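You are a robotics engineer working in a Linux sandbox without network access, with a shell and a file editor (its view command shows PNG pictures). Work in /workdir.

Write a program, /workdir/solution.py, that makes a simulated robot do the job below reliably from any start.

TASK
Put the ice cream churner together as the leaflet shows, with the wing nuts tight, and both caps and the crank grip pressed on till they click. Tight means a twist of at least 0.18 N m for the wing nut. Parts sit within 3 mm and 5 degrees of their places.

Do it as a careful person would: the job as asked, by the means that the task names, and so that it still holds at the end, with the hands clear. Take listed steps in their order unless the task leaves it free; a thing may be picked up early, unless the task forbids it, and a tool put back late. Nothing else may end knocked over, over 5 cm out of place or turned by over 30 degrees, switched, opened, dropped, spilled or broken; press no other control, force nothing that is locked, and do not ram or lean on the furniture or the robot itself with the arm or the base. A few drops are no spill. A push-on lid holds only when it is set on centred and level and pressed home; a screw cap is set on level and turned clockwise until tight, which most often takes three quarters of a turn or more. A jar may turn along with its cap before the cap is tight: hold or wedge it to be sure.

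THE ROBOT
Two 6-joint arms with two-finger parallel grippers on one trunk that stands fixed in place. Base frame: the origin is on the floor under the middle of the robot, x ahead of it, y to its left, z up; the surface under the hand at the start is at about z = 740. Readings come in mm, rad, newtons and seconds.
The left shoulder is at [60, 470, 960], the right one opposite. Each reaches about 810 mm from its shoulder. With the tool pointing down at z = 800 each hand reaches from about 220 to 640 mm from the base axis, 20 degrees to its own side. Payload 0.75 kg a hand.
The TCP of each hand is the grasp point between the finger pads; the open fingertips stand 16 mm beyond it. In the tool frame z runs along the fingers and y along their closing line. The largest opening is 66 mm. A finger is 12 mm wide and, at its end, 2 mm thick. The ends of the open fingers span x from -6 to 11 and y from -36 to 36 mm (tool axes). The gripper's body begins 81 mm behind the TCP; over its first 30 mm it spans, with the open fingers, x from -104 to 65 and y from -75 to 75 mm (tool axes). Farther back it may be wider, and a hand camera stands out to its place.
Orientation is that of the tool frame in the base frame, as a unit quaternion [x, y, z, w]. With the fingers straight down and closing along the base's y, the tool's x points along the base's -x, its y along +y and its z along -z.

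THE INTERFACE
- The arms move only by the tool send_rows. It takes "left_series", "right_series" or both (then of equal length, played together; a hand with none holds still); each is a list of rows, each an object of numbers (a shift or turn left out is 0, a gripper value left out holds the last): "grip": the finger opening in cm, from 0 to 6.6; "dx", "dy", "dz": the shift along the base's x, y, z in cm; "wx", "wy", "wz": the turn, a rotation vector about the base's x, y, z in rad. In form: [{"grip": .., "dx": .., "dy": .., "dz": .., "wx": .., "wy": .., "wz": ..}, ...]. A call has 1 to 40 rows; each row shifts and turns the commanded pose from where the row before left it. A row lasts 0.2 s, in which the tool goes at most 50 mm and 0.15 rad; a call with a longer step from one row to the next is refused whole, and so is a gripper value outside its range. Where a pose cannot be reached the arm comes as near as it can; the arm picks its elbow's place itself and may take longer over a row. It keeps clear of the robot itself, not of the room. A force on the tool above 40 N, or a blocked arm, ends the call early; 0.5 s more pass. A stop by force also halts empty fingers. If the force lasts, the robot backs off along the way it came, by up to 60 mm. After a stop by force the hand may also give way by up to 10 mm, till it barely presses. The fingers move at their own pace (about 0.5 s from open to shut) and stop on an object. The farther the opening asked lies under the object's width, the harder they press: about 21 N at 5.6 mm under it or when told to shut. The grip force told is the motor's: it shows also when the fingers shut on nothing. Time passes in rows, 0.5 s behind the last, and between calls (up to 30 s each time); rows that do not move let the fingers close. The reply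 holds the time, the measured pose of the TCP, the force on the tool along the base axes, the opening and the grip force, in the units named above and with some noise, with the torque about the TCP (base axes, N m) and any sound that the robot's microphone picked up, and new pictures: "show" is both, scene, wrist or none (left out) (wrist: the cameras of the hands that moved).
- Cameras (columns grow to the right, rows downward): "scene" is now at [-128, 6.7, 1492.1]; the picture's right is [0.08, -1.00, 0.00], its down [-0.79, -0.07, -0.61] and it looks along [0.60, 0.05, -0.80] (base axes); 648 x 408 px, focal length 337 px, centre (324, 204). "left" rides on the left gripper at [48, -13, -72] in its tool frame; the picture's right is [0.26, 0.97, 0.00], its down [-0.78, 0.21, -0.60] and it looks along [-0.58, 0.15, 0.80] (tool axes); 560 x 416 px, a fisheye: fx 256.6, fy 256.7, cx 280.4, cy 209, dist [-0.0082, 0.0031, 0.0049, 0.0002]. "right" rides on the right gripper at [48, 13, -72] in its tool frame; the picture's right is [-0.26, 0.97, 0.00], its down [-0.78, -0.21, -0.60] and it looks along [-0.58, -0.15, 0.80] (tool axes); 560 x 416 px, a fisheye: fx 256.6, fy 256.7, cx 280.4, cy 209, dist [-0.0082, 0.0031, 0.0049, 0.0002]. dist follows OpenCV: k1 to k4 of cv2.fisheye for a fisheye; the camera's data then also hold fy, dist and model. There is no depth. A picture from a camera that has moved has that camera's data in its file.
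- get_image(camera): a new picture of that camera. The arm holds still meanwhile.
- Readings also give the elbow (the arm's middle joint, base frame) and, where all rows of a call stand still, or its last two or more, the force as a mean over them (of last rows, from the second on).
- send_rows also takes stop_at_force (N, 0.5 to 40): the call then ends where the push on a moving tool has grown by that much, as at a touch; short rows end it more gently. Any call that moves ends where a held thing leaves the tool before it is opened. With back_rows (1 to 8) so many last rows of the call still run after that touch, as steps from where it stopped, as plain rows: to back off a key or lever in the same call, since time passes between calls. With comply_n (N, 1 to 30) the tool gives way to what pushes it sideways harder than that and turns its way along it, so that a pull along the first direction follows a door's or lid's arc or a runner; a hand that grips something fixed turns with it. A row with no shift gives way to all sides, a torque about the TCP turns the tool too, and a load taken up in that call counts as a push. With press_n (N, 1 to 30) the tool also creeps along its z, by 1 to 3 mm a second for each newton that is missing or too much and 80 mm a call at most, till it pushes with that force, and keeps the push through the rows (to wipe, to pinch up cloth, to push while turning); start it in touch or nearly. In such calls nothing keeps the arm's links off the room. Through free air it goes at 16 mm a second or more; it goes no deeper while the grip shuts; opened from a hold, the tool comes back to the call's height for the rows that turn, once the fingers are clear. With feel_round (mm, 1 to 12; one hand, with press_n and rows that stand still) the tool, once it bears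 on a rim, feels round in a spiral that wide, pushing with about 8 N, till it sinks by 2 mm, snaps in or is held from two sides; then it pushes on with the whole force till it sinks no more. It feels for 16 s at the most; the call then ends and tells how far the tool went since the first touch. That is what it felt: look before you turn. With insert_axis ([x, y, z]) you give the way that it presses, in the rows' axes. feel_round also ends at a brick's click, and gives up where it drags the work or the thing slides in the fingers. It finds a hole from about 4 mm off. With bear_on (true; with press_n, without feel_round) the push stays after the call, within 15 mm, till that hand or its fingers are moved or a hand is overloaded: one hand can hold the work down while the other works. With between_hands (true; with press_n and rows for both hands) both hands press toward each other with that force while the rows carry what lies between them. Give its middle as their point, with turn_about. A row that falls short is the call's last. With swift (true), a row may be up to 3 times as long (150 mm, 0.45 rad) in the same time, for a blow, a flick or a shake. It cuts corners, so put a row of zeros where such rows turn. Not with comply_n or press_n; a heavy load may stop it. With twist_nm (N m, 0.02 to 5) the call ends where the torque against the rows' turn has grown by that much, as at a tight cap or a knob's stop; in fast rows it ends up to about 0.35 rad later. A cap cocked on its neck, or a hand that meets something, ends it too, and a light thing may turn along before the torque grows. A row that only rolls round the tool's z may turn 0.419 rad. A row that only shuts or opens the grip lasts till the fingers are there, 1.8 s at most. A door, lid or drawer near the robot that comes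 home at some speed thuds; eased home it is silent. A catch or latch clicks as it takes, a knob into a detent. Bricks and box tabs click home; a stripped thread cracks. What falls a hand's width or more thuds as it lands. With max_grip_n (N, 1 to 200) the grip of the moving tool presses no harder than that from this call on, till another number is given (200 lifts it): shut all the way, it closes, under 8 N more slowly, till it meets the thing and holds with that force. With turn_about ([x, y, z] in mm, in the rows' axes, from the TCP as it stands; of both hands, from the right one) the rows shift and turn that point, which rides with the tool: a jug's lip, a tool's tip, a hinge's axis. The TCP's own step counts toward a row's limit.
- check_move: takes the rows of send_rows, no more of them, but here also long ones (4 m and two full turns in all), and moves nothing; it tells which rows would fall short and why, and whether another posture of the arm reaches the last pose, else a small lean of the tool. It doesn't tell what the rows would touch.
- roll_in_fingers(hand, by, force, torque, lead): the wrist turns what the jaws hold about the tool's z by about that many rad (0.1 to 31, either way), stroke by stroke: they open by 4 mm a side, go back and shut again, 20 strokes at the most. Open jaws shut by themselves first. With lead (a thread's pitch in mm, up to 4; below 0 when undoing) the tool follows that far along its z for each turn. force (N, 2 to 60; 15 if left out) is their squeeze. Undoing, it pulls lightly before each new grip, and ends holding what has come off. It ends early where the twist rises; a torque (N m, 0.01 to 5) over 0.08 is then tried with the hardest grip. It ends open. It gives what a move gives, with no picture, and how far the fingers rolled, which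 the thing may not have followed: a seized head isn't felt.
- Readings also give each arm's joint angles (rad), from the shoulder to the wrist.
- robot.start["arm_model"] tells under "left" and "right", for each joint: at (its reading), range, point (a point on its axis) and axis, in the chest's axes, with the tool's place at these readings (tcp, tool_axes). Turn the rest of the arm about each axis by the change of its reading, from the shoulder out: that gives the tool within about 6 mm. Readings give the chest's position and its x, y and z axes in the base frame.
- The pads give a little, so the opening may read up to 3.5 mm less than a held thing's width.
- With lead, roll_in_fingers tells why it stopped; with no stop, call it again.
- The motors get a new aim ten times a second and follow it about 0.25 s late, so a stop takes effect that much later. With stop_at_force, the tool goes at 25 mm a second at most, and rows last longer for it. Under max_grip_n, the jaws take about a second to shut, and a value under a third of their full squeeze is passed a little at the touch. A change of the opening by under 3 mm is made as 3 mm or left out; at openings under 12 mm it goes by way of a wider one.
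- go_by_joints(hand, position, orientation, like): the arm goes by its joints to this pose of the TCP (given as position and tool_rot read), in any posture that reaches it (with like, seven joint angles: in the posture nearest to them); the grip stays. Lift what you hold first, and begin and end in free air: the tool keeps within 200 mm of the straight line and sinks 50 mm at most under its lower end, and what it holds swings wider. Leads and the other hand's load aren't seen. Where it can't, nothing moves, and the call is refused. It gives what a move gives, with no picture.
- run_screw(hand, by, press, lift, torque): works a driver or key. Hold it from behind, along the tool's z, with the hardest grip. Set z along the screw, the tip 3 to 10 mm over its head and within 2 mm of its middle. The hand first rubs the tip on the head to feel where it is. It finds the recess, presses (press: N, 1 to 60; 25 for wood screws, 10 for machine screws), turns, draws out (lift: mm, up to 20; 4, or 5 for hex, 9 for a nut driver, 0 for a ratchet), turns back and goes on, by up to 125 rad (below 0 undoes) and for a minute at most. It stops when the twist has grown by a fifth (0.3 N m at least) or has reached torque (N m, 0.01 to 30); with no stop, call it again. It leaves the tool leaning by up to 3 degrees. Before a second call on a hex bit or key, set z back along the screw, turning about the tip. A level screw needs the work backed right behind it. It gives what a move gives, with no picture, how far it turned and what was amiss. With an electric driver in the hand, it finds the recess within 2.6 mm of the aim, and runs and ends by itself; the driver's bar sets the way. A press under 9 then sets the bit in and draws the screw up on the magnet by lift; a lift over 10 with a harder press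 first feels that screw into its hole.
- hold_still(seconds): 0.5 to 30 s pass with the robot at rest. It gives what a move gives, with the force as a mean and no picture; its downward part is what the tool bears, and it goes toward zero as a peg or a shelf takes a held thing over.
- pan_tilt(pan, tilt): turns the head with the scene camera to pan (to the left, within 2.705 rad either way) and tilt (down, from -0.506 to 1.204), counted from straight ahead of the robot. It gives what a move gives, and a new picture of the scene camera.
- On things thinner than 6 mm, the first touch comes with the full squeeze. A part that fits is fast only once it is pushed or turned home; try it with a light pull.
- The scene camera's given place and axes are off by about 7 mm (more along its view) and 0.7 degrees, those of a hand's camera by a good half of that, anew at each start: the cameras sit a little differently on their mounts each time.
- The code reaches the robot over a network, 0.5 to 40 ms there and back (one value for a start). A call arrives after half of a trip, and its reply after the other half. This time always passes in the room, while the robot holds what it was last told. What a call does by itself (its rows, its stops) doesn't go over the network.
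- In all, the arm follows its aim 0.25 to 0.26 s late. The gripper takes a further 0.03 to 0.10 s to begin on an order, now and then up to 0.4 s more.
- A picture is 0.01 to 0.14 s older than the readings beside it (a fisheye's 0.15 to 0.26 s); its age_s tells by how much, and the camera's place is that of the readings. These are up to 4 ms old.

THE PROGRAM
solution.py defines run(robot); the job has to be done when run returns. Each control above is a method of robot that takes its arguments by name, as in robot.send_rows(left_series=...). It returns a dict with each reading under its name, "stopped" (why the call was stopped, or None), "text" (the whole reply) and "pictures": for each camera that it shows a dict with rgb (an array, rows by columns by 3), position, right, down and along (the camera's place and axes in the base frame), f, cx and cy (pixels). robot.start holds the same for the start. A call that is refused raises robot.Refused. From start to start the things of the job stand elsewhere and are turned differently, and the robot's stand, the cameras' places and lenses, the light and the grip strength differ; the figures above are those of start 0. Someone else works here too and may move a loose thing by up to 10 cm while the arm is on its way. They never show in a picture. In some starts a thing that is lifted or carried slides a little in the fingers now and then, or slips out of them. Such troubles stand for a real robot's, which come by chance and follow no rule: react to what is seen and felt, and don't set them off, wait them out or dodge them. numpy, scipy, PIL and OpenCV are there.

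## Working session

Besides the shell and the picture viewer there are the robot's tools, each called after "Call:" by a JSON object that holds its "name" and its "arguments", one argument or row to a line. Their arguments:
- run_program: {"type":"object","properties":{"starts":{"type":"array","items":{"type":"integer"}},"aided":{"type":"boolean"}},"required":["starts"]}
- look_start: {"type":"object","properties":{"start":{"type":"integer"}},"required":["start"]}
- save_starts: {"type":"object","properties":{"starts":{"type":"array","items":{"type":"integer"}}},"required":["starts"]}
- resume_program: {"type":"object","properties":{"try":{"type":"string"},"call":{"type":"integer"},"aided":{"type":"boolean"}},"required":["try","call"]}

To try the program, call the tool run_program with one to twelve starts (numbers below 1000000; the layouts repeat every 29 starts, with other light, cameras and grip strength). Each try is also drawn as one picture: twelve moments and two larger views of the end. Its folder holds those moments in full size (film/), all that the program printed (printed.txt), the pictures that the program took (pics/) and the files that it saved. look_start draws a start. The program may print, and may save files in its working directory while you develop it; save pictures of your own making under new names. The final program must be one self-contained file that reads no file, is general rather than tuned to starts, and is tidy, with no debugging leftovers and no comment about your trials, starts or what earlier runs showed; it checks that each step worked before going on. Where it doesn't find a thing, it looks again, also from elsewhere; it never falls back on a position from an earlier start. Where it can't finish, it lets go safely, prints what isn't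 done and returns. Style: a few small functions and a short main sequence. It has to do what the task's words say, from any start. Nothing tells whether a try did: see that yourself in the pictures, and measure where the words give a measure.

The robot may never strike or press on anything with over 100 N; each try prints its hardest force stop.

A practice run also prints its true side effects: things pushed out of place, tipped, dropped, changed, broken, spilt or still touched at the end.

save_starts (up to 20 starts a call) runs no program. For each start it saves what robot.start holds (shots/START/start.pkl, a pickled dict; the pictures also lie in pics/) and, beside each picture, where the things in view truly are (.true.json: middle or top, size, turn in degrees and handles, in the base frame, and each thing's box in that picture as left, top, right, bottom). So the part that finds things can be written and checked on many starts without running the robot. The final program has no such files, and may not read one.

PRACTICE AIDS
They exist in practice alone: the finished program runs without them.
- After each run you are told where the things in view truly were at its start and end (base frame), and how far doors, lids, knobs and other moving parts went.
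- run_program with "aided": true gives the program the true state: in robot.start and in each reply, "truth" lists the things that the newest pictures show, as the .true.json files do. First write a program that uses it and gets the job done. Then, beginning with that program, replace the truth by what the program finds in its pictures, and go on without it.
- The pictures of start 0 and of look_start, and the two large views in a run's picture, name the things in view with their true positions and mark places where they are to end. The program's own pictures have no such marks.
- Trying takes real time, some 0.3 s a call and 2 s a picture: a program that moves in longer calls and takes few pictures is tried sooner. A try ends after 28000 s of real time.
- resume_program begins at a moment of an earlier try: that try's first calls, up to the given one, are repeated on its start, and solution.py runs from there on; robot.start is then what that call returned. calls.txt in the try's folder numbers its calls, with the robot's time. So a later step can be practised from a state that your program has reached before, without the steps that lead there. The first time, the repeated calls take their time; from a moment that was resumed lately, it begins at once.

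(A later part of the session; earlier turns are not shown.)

```bash
cd /workdir; cat src/job.py
```

```text
from bench import *


# ---------------------------------------------------------------- the churner

NUT_SEAT, NUT_REST = POST_TOP + 8, 5.7  # the height of a tight nut, and how much higher a loose one rests on its stud
Seat = namedtuple("Seat", "base at turns entries twist")
SEATS = {  # on what a part sits and where, in how many turns, the heights at which it enters, and its play about z
    "pack": Seat("tub", (0, 0, TUB_FLOOR), 4, (78, 57), 0), "can": Seat("tub", (0, 0, TUB_FLOOR), 24, (96,), 0),
    "dasher": Seat("can", (0, 0, 4.3), 4, (110,), 0), "lid": Seat("can", (0, 0, 109), 24, (66, 36, 6), 0),
    "bridge": Seat("tub", (0, 0, POST_TOP), 2, (38, 16, 7), 0), "nut": Seat("tub", (POST, 0, NUT_SEAT), 4, (), 0),
    "small gear": Seat("bridge", (0, 0, 8), 4, (30, 17), 0.1),
    "large gear": Seat("bridge", (*AXLE, 9), 1, (29, 7), 0.03), "grip": Seat("large gear", (*CRANK, 8), 24, (20,), 0),
    "black cap": Seat("bridge", (*AXLE, 30), 24, (8,), 0), "white cap": Seat("bridge", (0, 0, 29), 24, (9,), 0)}
NOWHERE = np.zeros((0, 4, 4))
CLICKING = ("grip", "black cap", "white cap")
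BY_THE_HUB = frame((PINCH[0], 0, 20.5), Y * np.pi)
PECKS = np.r_[[(0, 0, 0), (0, 0, 1), (0, 0, -1)], np.c_[circle(2, 5), [0, 2, -2, 1, -1]]]


def levelled(pose):
    return upright(*pose[:2, 3], yaw_of(pose), pose[2, 3])


def base_pose(bench, kind):
    base = levelled(bench.all(SEATS[kind].base)[0].pose)
    return frame(base[:3, 3], bench.all("tub")[0].pose[:3, :3]) if kind == "dasher" else base


def seats(bench, kind):
    """The poses in which a part of that kind may yet be seated."""
    base, seat = base_pose(bench, kind), SEATS[kind]
    local = [frame(seat.at) @ turn @ turned(Z, np.pi / 4 * (kind == "pack")) for turn in quarters(seat.turns)]
    if kind == "nut":
        local += [turned(Z, np.pi) @ pose for pose in local]
    taken = [thing.middle for thing in bench.all(kind) if thing.seated]
    return np.array([base @ pose for pose in local
                     if all(norm(apply(base @ pose, SHAPES[kind].middle) - middle) > 30 for middle in taken)])


def survey(bench, arm, tool):
    """Looks at the churner from both sides of a tool pose and from above it, and gives the views."""
    tool, views = bench.above(arm, tool), []
    for side in (1, -1, 0):
        q = arm.angles(bench.above(arm, frame(tool[:3, :3] @ (-20 * abs(side), 60 * side, 0) * (1, 1, 0)) @ tool, 0))
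        if leeway(q) > 0.03 or not side:
            bench.travel(arm, q)
            views.append(bench.look(arm))
    if not bench.track_churner(views):
        raise Lost("the churner is not where it was")
    return views


def sight(bench, arm, seat):
    """Looks at the seat for the held part, and gives its corrected pose."""
    kind = arm.held.kind
    local = inv(base_pose(bench, kind)) @ seat
    if not bench.refit(survey(bench, arm, seat @ arm.hold), bench.all(SEATS[kind].base)[0], 1.5, 0.02):
        raise Lost(f"the {SEATS[kind].base} is not where it was")
    return base_pose(bench, kind) @ local


def offset(arm, seat):
    """The step from a seat to where the held thing is."""
    return gap(seat, arm.tool @ inv(arm.hold))


def poise(arm, seat, height):
    """Brings the held thing to rest exactly above its seat."""
    tool = raised(seat, height) @ arm.hold
    if abs(arm.tool[2, 3] - tool[2, 3]) > 16:
        arm.slide(raised(tool, 10))
    arm.alight(tool)
    trace("  over", height, offset(arm, seat) * DEG)


def sink(arm, seat, height):
    """Lowers the held thing by stages to a height above its seat, with a push where it sticks; tells if it got there."""
    start = offset(arm, seat)[2]
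    for stage in np.linspace(start, height, int(abs(start - height) / 25) + 2)[1:]:
        arm.slide(raised(seat, stage) @ arm.hold, pace=6)
        trace("  sink", stage, offset(arm, seat) * DEG, arm.reply[arm.side + "_wrist_force"])
        if offset(arm, seat)[2] > stage + 3.5:
            arm.press(raised(seat, offset(arm, seat)[2] - 1) @ arm.hold, 10)
            trace("  push", offset(arm, seat) * DEG)
        if offset(arm, seat)[2] > stage + 4:
            return False
    return True


def enter(bench, arm, seat, entry, poised):
    """Gets the held thing past an entry, pecking round about if it is held up there, and gives the seat as met."""
    for i, (x, y, turn) in enumerate(PECKS):
        tried = nudged(seat, np.array([x, y, 0, 0, 0, turn * SEATS[arm.held.kind].twist]))
        if i:
            bench.look(arm)
        if i or poised:
            poise(arm, tried, entry + 4)
        if sink(arm, tried, max(entry - 10, 1)):
            return nudged(seat, gap(seat, tried) * (0, 0, 0, 0, 0, 1))
    raise Trouble(f"the {arm.held.kind} does not go in")


def sink_home(bench, arm, seat):
    """Lowers the held thing onto its seat, and tells if a picture shows it there."""
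    sink(arm, seat, -0.5)
    bench.look(arm)
    trace("  home", offset(arm, seat) * DEG)
    return offset(arm, seat)[2] < 3 and norm(offset(arm, seat)[:2]) < 5 and norm(offset(arm, seat)[3:5]) < 0.1


def click(arm, seat):
    """Presses the held thing down, ever harder, and tells if it has clicked."""
    def clicked():
        return "snap" in arm.heard or "click" in arm.heard

    for force in (14, 20, 26, 32, 36):
        if arm.held and not clicked():
            with suppress(Lost):
                arm.press(raised(seat, offset(arm, seat)[2] - 1) @ arm.hold, force)
            trace("  press", force, offset(arm, seat) * DEG, arm.heard, arm.stopped)
    return clicked()


def start_nut(bench, arm, seat):
    """Sets the held nut on its stud and turns it till it has taken the thread."""
    for peck in PECKS[[0, 0, 3]]:
        if lean_of(arm.hold @ inv(BY_THE_HUB)) > 0.1 or arm.hold[2, 3] > BY_THE_HUB[2, 3] + 4:
            raise Trouble("the nut has slid in the fingers")
        poise(arm, nudged(seat, np.r_[peck[:2], 0, 0, 0, 0]), 12)
        arm.slide(raised(seat, 3) @ arm.hold, pace=6)
        hold, axis = arm.hold, inv(arm.hold)[:3, 3]
        arm.roll(4.5, axis, twist_nm=0.3)
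        bench.look(arm, *[turned(Z, -lag) @ hold for lag in (0.25, 0.5)])
        trace("  started", offset(arm, seat) * DEG, lean_of(arm.held.pose) * 57.3, arm.stopped)
        if 2 < offset(arm, seat)[2] < NUT_REST + 1.7:
            return seat @ frame(Z * (NUT_REST - 0.6), Z * yaw_of(inv(seat) @ arm.held.pose))
        arm.slide(raised(arm.tool, 3))
        arm.roll(-2.8 - arm.aim[5], axis, twist_nm=0.15)
        arm.slide(raised(arm.tool, 8))
        bench.look(arm, hold)
    raise Trouble("the nut does not take")


def hub_grasp(arm, nut):
    """The tool pose that takes a nut on its stud by the hub, clear of the bridge, with half a turn left to go."""
    tool = upright(*nut.pose[:2, 3], yaw_of(nut.pose), max(nut.pose[2, 3], TABLE + NUT_SEAT + 2.5)) @ BY_THE_HUB
    return tool @ turned(Z, np.pi * np.round((-1.35 - arm.angles(tool)[5]) / np.pi))


def spot_nut(bench, views, nut, swing):
    """Corrects where a nut stands on its stud and how it is turned."""
    height = nut.pose[2, 3]
    if not bench.refit(views, nut, 1.2, swing):
        nut.seated = False
        raise Lost("the nut is not on its stud")
    nut.pose = upright(*nut.pose[:2, 3], yaw_of(nut.pose), height)


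def stroke(bench, arm, nut):
    """Looks how a nut stands on its stud, gives it up to half a turn, and tells if it is tight."""
    axis, expected = inv(BY_THE_HUB)[:3, 3], nut.middle
    arm.roll(arm.angles(hub_grasp(arm, nut))[5] - arm.aim[5], axis)
    view = arm.look()
    if not bench.track_churner([view]) or norm(nut.middle - expected) > 8:
        raise Trouble("the churner has shifted")
    spot_nut(bench, [view], nut, 0.25)
    arm.alight(hub_grasp(arm, nut), 1.5, 3)
    arm.grip(0, max_grip_n=200)
    trace("  hub", arm.opening, gap(hub_grasp(arm, nut), arm.tool) * DEG)
    if not 9 < arm.opening < 18:
        raise Trouble("the fingers missed the nut")
    start = arm.q[5]
    arm.roll(1.6 - arm.aim[5], axis, twist_nm=0.22)
    trace("  stroke", start, arm.q[5], arm.opening, arm.reply[arm.side + "_moment"][2], nut.pose[2, 3] - TABLE - NUT_SEAT)
    if arm.stopped:
        arm.roll(0.8, axis, 0.04, twist_nm=0.25)
        trace("  proof", arm.q[5], arm.reply[arm.side + "_moment"][2], arm.stopped)
        nut.tight = bool(arm.stopped)
    turn = arm.q[5] - start
    nut.pose = upright(*nut.pose[:2, 3], yaw_of(nut.pose) - turn, max(nut.pose[2, 3] - turn / 6.3, TABLE + NUT_SEAT))
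    arm.grip(48)
    arm.slide(raised(arm.tool, 12))
    return nut.tight


def tighten(bench, nut):
    """Screws a started nut down with the nearer hand."""
    arm = bench.nearest_arm(nut)
    views, tub, bridge = survey(bench, arm, hub_grasp(arm, nut)), bench.all("tub")[0], bench.all("bridge")[0]
    nut.pose[:2, 3] = apply(tub.pose, X * POST * np.sign(apply(inv(tub.pose), nut.middle)[0]))[:2]
    bench.refit(views, bridge, 1, 0.01)
    spot_nut(bench, views, nut, 0.7)
    arm.grip(48)
    bench.hover(arm, hub_grasp(arm, nut))
    arm.slide(raised(hub_grasp(arm, nut), 12))
    any(stroke(bench, arm, nut) for _ in range(18))
    bench.release(arm)
    bridge.pose = levelled(bridge.pose)
    bench.track_churner([arm.look()])


def insert(bench, arm, seat):
    """Brings the held part home on its seat, lets go of it and checks that it sits there."""
    if arm.held.kind == "nut":
        seat = seat @ turned(Z, arm.angles(seat @ arm.hold)[5] + 2.4)
    thing, seat, arm.heard = arm.held, sight(bench, arm, seat), ""
    if thing.kind == "large gear":
        seat = seat @ turned(Z, -wrap(yaw_of(inv(seat) @ bench.all("small gear")[0].pose), np.pi / 6) * 12 / 32)
    for i, entry in enumerate(SEATS[thing.kind].entries):
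        seat = enter(bench, arm, seat, entry, i == 0)
    if thing.kind == "nut":
        seat = start_nut(bench, arm, seat)
    elif thing.kind in CLICKING:
        arm.slide(seat @ arm.hold, pace=6)
        if not click(arm, seat):
            raise Lost(f"the {thing.kind} does not click")
    elif not any(sink_home(bench, arm, seat) for _ in range(2)):
        raise Trouble(f"the {thing.kind} does not go home")
    thing.seated = True
    bench.release(arm)
    thing.pose, view = seat, arm.look()
    bench.track_churner([view])
    if not bench.refit([view], thing, 1.5, 0.2 if thing.kind == "nut" else 0.05) and thing.kind not in CLICKING:
        thing.seated = bench.refit(survey(bench, arm, arm.tool), thing, 1.5, 0.1)
    if not thing.seated:
        raise Lost(f"the {thing.kind} did not stay in its seat")


def carry(bench, things, goals, reserved=()):
    """Takes one of the things to a goal, or to a spot on the way there."""
    thing, way = min(((t, route(bench.arms, bench.table, t, bench.others(t), goals, reserved)) for t in things),
                     key=lambda pair: pair[1].cost)
    trace("carry", bench.robot.n, thing.kind, way.arm.side, way.cost, thing.middle)
    if way.cost == np.inf:
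        near = [t for t in bench.others(thing) if t.movable and norm(t.middle[:2] - thing.middle[:2]) < 160]
        if not near or not len(goals):
            raise Lost(f"there is no way to take the {thing.kind}")
        return carry(bench, near, NOWHERE, churner_at(upright(*thing.middle[:2])))
    bench.pick(way.arm, thing, way.grasp)
    place = best_place(way.arm, thing, way.arm.hold, way.arm.opening + 11, bench.relief(thing), way)
    if place is None:
        raise Trouble(f"the {thing.kind} sits askew in the fingers")
    if place < len(goals):
        insert(bench, way.arm, goals[place])
    else:
        bench.set_down(way.arm, way.places[place])


def place_tub(bench):
    """Makes one move toward having the tub where both arms reach it, and tells if it is there."""
    tub = bench.all("tub")[0]
    site, blockers = work_site(bench.arms, bench.table, tub, bench.others(tub), 3 + bench.drags ** 2)
    trace("site", site[:2, 3], yaw_of(site), [t.kind for t in blockers])
    if blockers:
        lane = [Thing("tub", nudged(tub.pose, gap(tub.pose, site) * k / 4)) for k in range(1, 4)]
        carry(bench, blockers, NOWHERE, lane + churner_at(site))
    elif norm(gap(tub.pose, site)) > 1:
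        bench.drag(tub, site)
    else:
        return True


def search_churner(bench, kind):
    """Looks for a missing part in the seats that are free for it and on the way down to them; tells if it is there."""
    tub, finds = bench.all("tub")[0], []
    arm = bench.nearest_arm(tub)
    heading = np.arctan2(*(tub.middle - shoulder(arm.side))[1::-1])
    views = survey(bench, arm, tool_pose(tub.middle + Z * 80, heading))
    for seat in {tuple(np.round(apply(seat, SHAPES[kind].middle))): seat for seat in seats(bench, kind)}.values():
        for thing in (Thing(kind, raised(seat, height)) for height in (0, 5, *SEATS[kind].entries)):
            if bench.refit(views, thing, 3, 0.2) and thing.score > thing.least + 0.1:
                finds.append((thing, norm(thing.middle - apply(seat, thing.shape.middle))))
    if finds:
        thing, distance = max(finds, key=lambda pair: pair[0].score)
        orient(views, thing, solids(bench.things))
        thing.seated = kind not in CLICKING and distance < 3 and lean_of(thing.pose) < 0.1
        bench.things.append(thing)
        trace("  fished", kind, thing.score, distance, lean_of(thing.pose), thing.seated)
    return bool(finds)


def recover(bench, kind):
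    """Finds anew whatever is no longer where it was thought to be."""
    tub = bench.all("tub")[0]
    aloft = [t for t in bench.all(kind) if t.movable and norm(t.middle[:2] - tub.middle[:2]) < 120]
    bench.things = [thing for thing in bench.things if thing not in aloft]
    if not aloft or not search_churner(bench, kind):
        bench.take_stock()


def fit_parts(bench, kind):
    """Makes one move toward having all parts of a kind fitted, and tells if they are."""
    if len(bench.all(kind)) < KINDS[kind].count and not search_churner(bench, kind):
        raise Lost(f"the {kind} is not to be seen")
    left = [thing for thing in bench.all(kind) if not thing.done]
    started = [thing for thing in left if kind == "nut" and thing.pose[2, 3] > TABLE + NUT_SEAT - 4]
    if started:
        started[0].seated = True
        tighten(bench, started[0])
    elif left:
        carry(bench, left, seats(bench, kind))
    return not left


def persist(bench, kind):
    """Makes move after move till a step of the leaflet is done, and picks up the pieces after each trouble."""
    lost = False
    for _ in range(30 if kind in ("tub", "pack", "nut") else 14):
        try:
            if lost:
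                recover(bench, kind)
            lost = False
            keep(bench)  # DEV
            if place_tub(bench) if kind == "tub" else fit_parts(bench, kind):
                return True
        except Trouble as trouble:
            print(f"Trying again: {trouble}.")
            lost = isinstance(trouble, Lost)
            bench.clear_hands()
    return False


def run(robot):
    bench, steps = Bench(robot), ["tub", *SEATS]
    if bench.learn() or bench.all("tub"):
        watch(bench)  # DEV
        while steps and persist(bench, steps[0]):
            steps.pop(0)
        bench.withdraw()
    print(f"Not done: {', '.join(steps)}." if steps else "The churner is put together.")
```

```bash
cd /workdir; cat src/bench.py src/arm.py
```

```text
from plan import *
from tune import *


# ---------------------------------------------------------------- handling things

LIFT = np.array([0, -1, 0, 0, 1, 0])
DEG = np.repeat([1, 57.3], 3)  # DEV


def trace(*words):  # DEV
    print(*[np.round(w, 2) if isinstance(w, (float, np.ndarray, np.floating)) else w for w in words], flush=True)  # DEV


class Bench:
    """The two arms, the table and the things on it, as far as they are known."""

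    def __init__(self, robot):
        self.robot, self.arms = robot, [Arm(robot, side) for side in SIDES]
        self.things, self.table, self.head, self.rounds, self.drags = [], None, None, 0, 0

    def learn(self):
        """Looks the table over, up to three times, and tells if all the parts are found."""
        views = []
        for self.rounds in range(3):
            with suppress(Trouble):
                scene, more = tour(self.robot, self.arms, Arm.glide, self.rounds)
                views = views[-len(more):] + more
                self.table, self.things = understand(self.arms, scene, views)
                self.head = scene.pose
            if all(len(self.all(kind)) == KINDS[kind].count for kind in KINDS if kind != "rest"):
                return True
        return False

    def all(self, kind):
        return [thing for thing in self.things if thing.kind == kind]

    def others(self, thing):
        return [other for other in self.things if other is not thing]

    def nearest_arm(self, thing):
        return min(self.arms, key=lambda arm: norm(shoulder(arm.side) - thing.middle))

    def relief(self, but=None):
        return Relief(self.table, self.others(but))

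    def take_stock(self):
        """Looks the whole table over again, and finds anew whatever is no longer where it was."""
        self.rounds += 1
        scene, views = tour(self.robot, self.arms, self.travel, self.rounds)
        scene.pose, self.table.bare = self.head, np.maximum(self.table.bare, Table(views).bare)
        tub = find([scene] + views, self.table, "tub", [], [STANDING]) or self.all("tub")[0]
        turn = wrap(yaw_of(tub.pose) - yaw_of(self.all("tub")[0].pose), np.pi)
        hint = upright(*tub.pose[:2, 3], yaw_of(self.all("tub")[0].pose) + turn)
        if not self.track_churner(best_views(views, tub, 4), hint):
            raise Lost("the tub is not to be seen")
        kept = [t for t in self.things
                if t.seated or t.kind == "tub" or settle(views, t, self.things, 2, 0.05) > t.least + 0.03]
        trace("stock", [(t.kind, float(round(t.score, 2))) for t in self.things if not t.seated and t.kind != "tub"])
        self.things = find_all([scene] + views, self.table, KINDS, list(kept), fallen=True)
        for thing in self.things[len(kept):]:
            orient(best_views(views, thing, 6), thing, solids(self.things, thing))
            trace("  found", thing.kind, thing.score, thing.middle, lean_of(thing.pose))

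    def bulk(self, arm):
        """Points all over the hand and what it holds, in the tool's frame."""
        load = apply(inv(arm.hold), arm.held.shape.points[::9]) if arm.held else np.zeros((0, 3))
        return np.r_[BODY, finger_points(arm.opening)[0], load]

    def above(self, arm, tool, least=25):
        """The pose straight above a tool pose in which the hand is clear of everything near it."""
        return raised(tool, max(least, 14 - self.relief(arm.held).room(carried(tool, self.bulk(arm)), 20)))

    def travel(self, arm, goal):
        """Goes to a posture, as high as it takes to pass over everything, with the other arm out of the way."""
        for other in self.arms:
            if other is not arm and abs(other.q - other.home()).max() > 0.2 and abs(goal - arm.home()).max() > 0.2:
                self.travel(other, other.home())
        relief, bulk, goal = self.relief(arm.held), self.bulk(arm), np.clip(goal, LOWEST, HIGHEST)

        def room(lift):
            path = np.linspace(arm.q, goal, 30) + LIFT * lift
            return relief.room(carried(np.array([arm.pose(q) for q in path]), bulk), 20).min()

        lift = next((lift for lift in np.arange(0, 0.6, 0.04) if room(lift) > 8 + 60 * min(lift, 0.2)), 0.6)
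        stops = [np.clip(q + LIFT * lift, LOWEST, HIGHEST) for q in (arm.q, goal)]
        arm.glide(*stops * bool(lift), goal)

    def hover(self, arm, tool, least=25):
        self.travel(arm, arm.angles(self.above(arm, tool, least)))

    def rise(self, arm):
        arm.slide(self.above(arm, arm.tool))

    def look(self, arm, *holds):
        """Takes a picture, measures in it how the held thing sits in the fingers, and blanks that thing out."""
        view = arm.look()
        if arm.held:
            self.measure_hold(arm, view, [arm.hold, *holds])
            for solid in arm.held.shape.solids:
                view.cover(apply(arm.held.pose, solid.ends[:, 0]), 3)
        return view

    def measure_hold(self, arm, view, holds):
        thing, fits = arm.held, []
        near = [t for t in self.others(thing) if norm(t.middle - view.tool[:3, 3]) < 170]
        for doubt in (1, 3):
            for pose in (view.tool @ inv(hold) for hold in holds):
                spread = np.kron(np.eye(2), view.tool[:3, :3]) @ np.diag([2, 1, 2, 0.06, 0.1, 0.06]) * doubt
                spread = about(apply(view.tool, PINCH) - pose[:3, 3]) @ spread
                fits.append(Fit(view, thing.shape, pose, spread, solids(near)))
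            best = max(fits, key=lambda fit: fit.score)
            if best.score > 0.55:
                break
        trace("  hold", self.robot.n, best.score, gap(view.tool @ inv(holds[0]), best.pose) * DEG, arm.opening)
        if best.score < thing.least:
            raise Lost(f"the {thing.kind} is not seen in the fingers")
        thing.pose = best.pose
        orient([view], thing)
        arm.hold = inv(thing.pose) @ view.tool

    def refit(self, views, thing, shift=3.0, swing=0.08):
        """Corrects the pose of a thing by close views, and tells whether they show it."""
        spread = np.c_[thing.freedom(shift, swing), camera_spread(views[0], thing.pose, 0.6, 0.002)]
        held = [arm.held for arm in self.arms]
        fit = Fit(views, thing.shape, thing.pose, spread, solids([t for t in self.things if t not in held], thing))
        trace("  see", self.robot.n, thing.kind, fit.score, gap(thing.pose, fit.pose) * DEG)
        if fit.score > thing.least:
            thing.pose, thing.score = fit.pose, fit.score
        return fit.score > thing.least

    def track_churner(self, views, *hints):
        """Corrects the pose of the tub and of all the parts seated in it, and tells whether the views show it."""
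        tub = self.all("tub")[0]
        parts = [thing for thing in self.things if thing.seated or thing is tub]
        group = Shape(*[Placed(solid, inv(tub.pose) @ t.pose) for t in parts for solid in t.shape.solids], spacing=3)
        fits = []
        for pose, doubt in [(tub.pose, 1), (tub.pose, 3)] + [(hint, 2) for hint in hints]:
            if not any(fit.score > 0.48 for fit in fits):
                spread = np.c_[tub.freedom(4, 0.06) * doubt, camera_spread(views[0], pose, 0.3, 0.001)]
                fits.append(Fit(views, group, pose, spread))
        best = max(fits, key=lambda fit: fit.score)
        trace("  churner", best.score, gap(tub.pose, best.pose) * DEG, len(fits))
        if best.score < 0.28:
            return False
        shift = upright(*best.pose[:2, 3], yaw_of(best.pose)) @ inv(tub.pose)
        for part in parts:
            part.pose = shift @ part.pose
        return True

    def seize(self, arm, thing, grasp):
        """Looks at a thing from close by and shuts the fingers on it."""
        grasps = grasps_for(thing.kind)
        arm.grip(OPEN)
        self.hover(arm, thing.pose @ grasps.poses[grasp], 35)
        view, expected = arm.look(), thing.pose
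        if not self.refit([view], thing) and not self.refit([view], thing, 8, 0.25):
            raise Lost(f"the {thing.kind} is not where it was")
        orient([view], thing, solids(self.things, thing))
        thing.square_up()
        if norm(gap(expected, thing.pose) * np.repeat([1, 40], 3)) > 8:
            raise Trouble(f"the {thing.kind} lies otherwise than thought")
        tool, width = thing.pose @ grasps.poses[grasp], grasps.widths[grasp]
        if thing.kind == "nut" and lean_of(thing.pose) > 0.7:
            tool = raised(tool, TABLE - 0.5 - apply(tool, finger_points(width)[0])[:, 2].min())
        opening = min(grasps.openings[grasp] + 8, OPEN)
        if self.relief().room(carried(tool, finger_points(opening)[0]), 3) < -0.5:
            opening = grasps.openings[grasp]
        arm.grip(opening)
        arm.alight(raised(tool, 24), 2, 2)
        arm.slide(raised(tool, 10))
        arm.alight(tool, 1.2)
        miss = gap(tool, arm.tool)  # DEV
        arm.grip(0, max_grip_n=6 if thing.kind == "nut" and width > 15 else 200)
        trace("  shut", arm.opening, grasps.widths[grasp], miss[:3], arm.reply[arm.side + "_grip_force"])
        if not max(width - 4.5, 0.5) < arm.opening < width + 4 + 20 * grasps.askew[grasp]:
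            arm.grip(opening)
            raise Trouble(f"the fingers missed the {thing.kind}")
        arm.held, arm.hold, thing.origin = thing, inv(thing.pose) @ arm.tool, thing.pose

    def pick(self, arm, thing, grasp):
        self.seize(arm, thing, grasp)
        self.rise(arm)
        self.look(arm, grasps_for(thing.kind).squared[grasp])

    def release(self, arm):
        if arm.held:
            arm.held.pose, arm.held = arm.tool @ inv(arm.hold), None
        arm.grip(arm.opening + 11)
        self.rise(arm)
        arm.grip(OPEN)

    def lay(self, arm, pose):
        thing, tool = arm.held, pose @ arm.hold
        arm.slide(raised(tool, 12))
        arm.alight(raised(tool, 1.5), 2)
        arm.slide(raised(tool, -2))
        self.release(arm)
        if lean_of(pose) < 0.7 and thing.kind != "bridge":
            thing.pose = upright(*thing.pose[:2, 3], yaw_of(thing.pose))

    def set_down(self, arm, pose):
        """Stands the held thing on the table."""
        thing = arm.held
        self.hover(arm, pose @ arm.hold)
        self.look(arm)
        self.lay(arm, pose)
        if not self.refit([arm.look()], thing):
            raise Lost(f"the {thing.kind} did not stay as it was set down")

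    def clear_hands(self):
        """Puts back what the hands still hold, and lifts them clear."""
        for arm in self.arms:
            if arm.opening < 0.5:
                arm.held = None
            if arm.held and arm.held.kind != "tub":
                with suppress(Trouble):
                    self.rise(arm)
                    self.hover(arm, arm.held.origin @ arm.hold)
                    self.lay(arm, arm.held.origin)
            if arm.held or arm.opening < OPEN - 2:
                with suppress(Trouble):
                    self.release(arm)

    def withdraw(self):
        self.clear_hands()
        for arm in self.arms:
            with suppress(Trouble):
                self.travel(arm, arm.home())

    def drag(self, tub, site):
        """Slides the tub toward a site by its wall, as far as one hold reaches."""
        grasps, relief = grasps_for("tub"), self.relief(tub)
        stages = np.array([nudged(tub.pose, gap(tub.pose, site) * share) for share in np.linspace(0, 1, 11)])
        own = grasps.own_costs(self.table, tub.pose, grasps.poses)
        costs = np.maximum.accumulate(grasps.efforts(self.arms, stages, grasps.poses, own, relief))
        rolls = np.stack([arm.angles(stages[:, None] @ grasps.poses)[..., 5] for arm in self.arms], 1)
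        costs[abs(rolls - rolls[0]) > 3] = np.inf
        costs = costs - 1.0 * np.arange(11)[:, None, None]
        last, arm, grasp = np.unravel_index(costs.argmin(), costs.shape)
        trace("drag", last, arm, costs.min() + last)
        arm, self.drags = self.arms[arm], self.drags + 1
        self.seize(arm, tub, grasp)
        start, step = tub.pose, gap(tub.pose, stages[last])
        count = int(max(norm(step[:3]) / 9, norm(step[3:]) / 0.06)) + 2
        arm.follow([arm.angles(nudged(start, step * share) @ arm.hold) for share in eased(count)])
        trace("  dragged", gap(stages[last] @ arm.hold, arm.tool))
        self.release(arm)
        tub.pose = upright(*tub.pose[:2, 3], yaw_of(tub.pose))
        if not self.refit([arm.look()], tub, 6, 0.15):
            raise Lost("the tub did not follow the hand")
from fit import *
from hand import *


# ---------------------------------------------------------------- one arm

STICKING = np.array([4.4, 11, 8, 3.5, 1.5, 6.5]) * 1e-3
STIFFNESS = np.array([70, 250, 230, 45, 70, 30]) * 1e3
OPEN = 66.0


class Trouble(Exception):
    """A step did not go as planned, and has to be begun anew."""


class Lost(Trouble):
    """Something may no longer be where it was thought to be."""


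def read_joints(reply, side):
    """The joint angles, sharpened with the finer reading of the tool's place."""
    q = np.array(reply[side + "_joint angles"])[[0, 1, 3, 4, 5, 6]]
    q = q * np.where([1, 0, 0, 1, 0, 1], -SIDES[side], 1)
    tool = frame(reply[side + "_position"], Rotation.from_quat(reply[side + "_tool_rot"]).as_matrix())
    weights = np.repeat([20, 1700], 3)
    system = np.r_[jacobian(side, q) * weights[:, None], np.eye(6) * 1500]
    return q + np.linalg.lstsq(system, np.r_[gap(forward(side, q), tool) * weights, np.zeros(6)], rcond=None)[0]


def eased(count):
    return (1 - np.cos(np.arange(1, count + 1) * np.pi / count)) / 2


class Arm:
    """Moves one arm by its true tool pose, making up for its joints' offsets, sag and friction."""

    def __init__(self, robot, side):
        self.robot, self.side = robot, side
        self.mount, self.trim, self.held, self.hold = camera_mount(side), np.zeros(6), None, None
        self.heard = ""
        self.correct(np.zeros(12))
        self.note(robot.start)
        self.resync()

    def correct(self, errors):
        """Takes on the offsets of the six joints and the step by which the arm's base is off."""
        self.errors, self.offsets = errors, errors[:6]
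        self.base = nudged(frame(shoulder(self.side)), errors[6:]) @ frame(-shoulder(self.side))

    def note(self, reply):
        self.reply, self.q, self.opening = reply, read_joints(reply, self.side), reply[self.side + "_opening"]
        self.stopped = reply.get("stopped") or ("out of reach" if "out of reach" in reply["text"] else None)
        self.heard += reply["text"].partition("heard:")[2]
        if self.stopped:
            self.aim, self.synced = self.q, False
            self.held = None if "left the tool" in self.stopped else self.held

    def resync(self):
        """Makes the commanded pose a known one again."""
        self.aim, self.synced = self.q + self.sag(self.q), True
        tool = forward(self.side, self.aim)
        with suppress(self.robot.Refused):
            self.note(self.robot.go_by_joints(hand=self.side, position=list(tool[:3, 3]),
                                              orientation=list(Rotation.from_matrix(tool[:3, :3]).as_quat())))

    def pose(self, q):
        return self.base @ forward(self.side, q + self.offsets)

    def angles(self, tools):
        return backward(self.side, inv(self.base) @ tools) - self.offsets

    @property
    def tool(self):
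        return self.pose(self.q)

    def sag(self, q):
        reach = UPPER[2] * np.sin(q[1]) + UPPER[0] * np.cos(q[1])
        return self.trim - np.array([0, 10 + reach / 20, 10, 0, 3, 0]) * 1e-3

    def send(self, aims, grip=None, **options):
        rows = []
        for start, end in zip([self.aim, *aims], aims):
            pace = np.linalg.norm((jacobian(self.side, (start + end) / 2) @ (end - start)).reshape(2, 3), axis=1)
            count = int((pace / (40, 0.13 if (end - start)[:5].any() else 0.41)).max()) + 1
            poses = [forward(self.side, q) for q in np.linspace(start, end, count + 1)]
            rows += [dict(zip(("dx", "dy", "dz", "wx", "wy", "wz"), gap(a, b) * np.repeat([0.1, 1], 3)))
                     for a, b in zip(poses, poses[1:])]
        if grip is not None:
            rows[0] = {**rows[0], "grip": np.clip(grip, 0, OPEN) / 10}
        self.aim = aims[-1]
        for start in range(0, len(rows), 40):
            self.note(self.robot.send_rows(**{self.side + "_series": rows[start:start + 40]}, **options))
            if self.stopped and "torque grew" not in self.stopped:
                raise Lost(self.stopped)

    def follow(self, path, **options):
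        """Goes through the postures, leading each joint by its friction, and ends with the joints slack."""
        aims, at, way = [], self.q, np.zeros(6)
        for q in path:
            moves = abs(q - at) > 3e-3
            way, at = np.where(moves, np.sign(q - at), way), np.where(moves, q, at)
            aims.append(q + self.sag(q) + way * STICKING)
        self.send(aims + [aims[-1], path[-1] + self.sag(path[-1])], **options)

    def alight(self, tool, within=0.8, tries=4):
        """Comes down exactly on a tool pose: every joint arrives moving, so that its friction is known."""
        goal = self.angles(tool)
        moves = jacobian(self.side, goal + self.offsets)[:3]
        rise = np.array([5, 0, -8, 0, 0, 6]) * 1e-3
        rise[[1, 3, 4]] = np.linalg.solve(moves[:, [1, 3, 4]], 8 * Z - moves @ rise)
        lead = np.sign(rise) * STICKING
        for _ in range(tries):
            end = goal + self.sag(goal) - lead
            self.send([end + (rise + 2 * lead) * share for share in (1.3, 1.3, 0.9, 0.6, 0.35, 0.2, 0.1, 0)])
            miss = gap(self.tool, tool)
            if miss[2] < -4 and self.reply[self.side + "_wrist_force"][2] > 15:
                raise Lost("the hand is held up")
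            self.trim += np.clip(goal - self.q, -0.015, 0.015) * 0.5
            if norm(miss[:3] * (1, 1, 0.4)) < within:
                return

    def glide(self, *goals):
        """Goes by the joints from posture to posture."""
        if not self.synced:
            self.resync()
        path = []
        for start, goal in zip((self.q, *goals), goals):
            poses = [forward(self.side, q) for q in np.linspace(start, goal, 9)]
            steps = np.array([gap(a, b) for a, b in zip(poses, poses[1:])]).reshape(8, 2, 3)
            count = int((np.linalg.norm(steps, axis=2) * 8 / (24, 0.075)).max()) + 2
            path += [start + (goal - start) * share for share in eased(count)]
        self.follow(path)

    def slide(self, tool, pace=12.0, **options):
        """Goes straight to a tool pose, by about pace mm a row."""
        start = self.tool
        step = gap(start, tool)
        count = int(max(norm(step[:3]) / pace, norm(step[3:]) / 0.06)) + 1
        self.follow([self.angles(nudged(start, step * share)) for share in eased(count)], **options)

    def press(self, tool, force):
        """Pushes straight down at a tool pose, then eases off."""
        q = self.angles(tool)
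        rest, push = q + self.sag(q), -jacobian(self.side, q + self.offsets)[2] * force / STIFFNESS
        self.send([rest + push * share for share in (0.15, 0.3, 0.45, 0.6, 0.75, 0.9, 1, 1, 1, 1, 0.7, 0.4, 0.15)])

    def roll(self, angle, pivot, pace=0.125, **options):
        """Turns the last joint, while the first and the fifth keep a point of the upright tool in its place."""
        aims = self.aim + np.outer(np.linspace(0, angle, int(abs(angle) / pace) + 2), np.eye(6)[5])
        drift = np.array([apply(forward(self.side, q), pivot)[:2] for q in aims])
        aims[:, [0, 4]] -= (drift - drift[0]) @ np.linalg.inv(jacobian(self.side, self.aim)[:2, [0, 4]]).T
        self.send(list(aims[1:]), **options)

    def grip(self, opening, **options):
        self.send([self.aim] * 2, grip=opening, **options)

    def look(self):
        self.send([self.aim], show="wrist")
        view = View(self.reply["pictures"][self.side], self.tool @ self.mount)
        mask_fingers(view, self.mount, self.opening)
        view.arm, view.q, view.tool = self, self.q, self.tool
        return view

    def over(self, heading, radius, height, tilt=0.0, roll=0.0, aside=0.0):
        """The posture that holds the tool so far out from the shoulder; headings count away from the middle."""
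        s = SIDES[self.side]
        at = (*(shoulder(self.side)[:2] + polar(radius, heading * s)), height)
        return self.angles(tool_pose(at, (heading + aside) * s, tilt, roll * s))

    def home(self):
        return self.over(0.3, 260, 1080)
```

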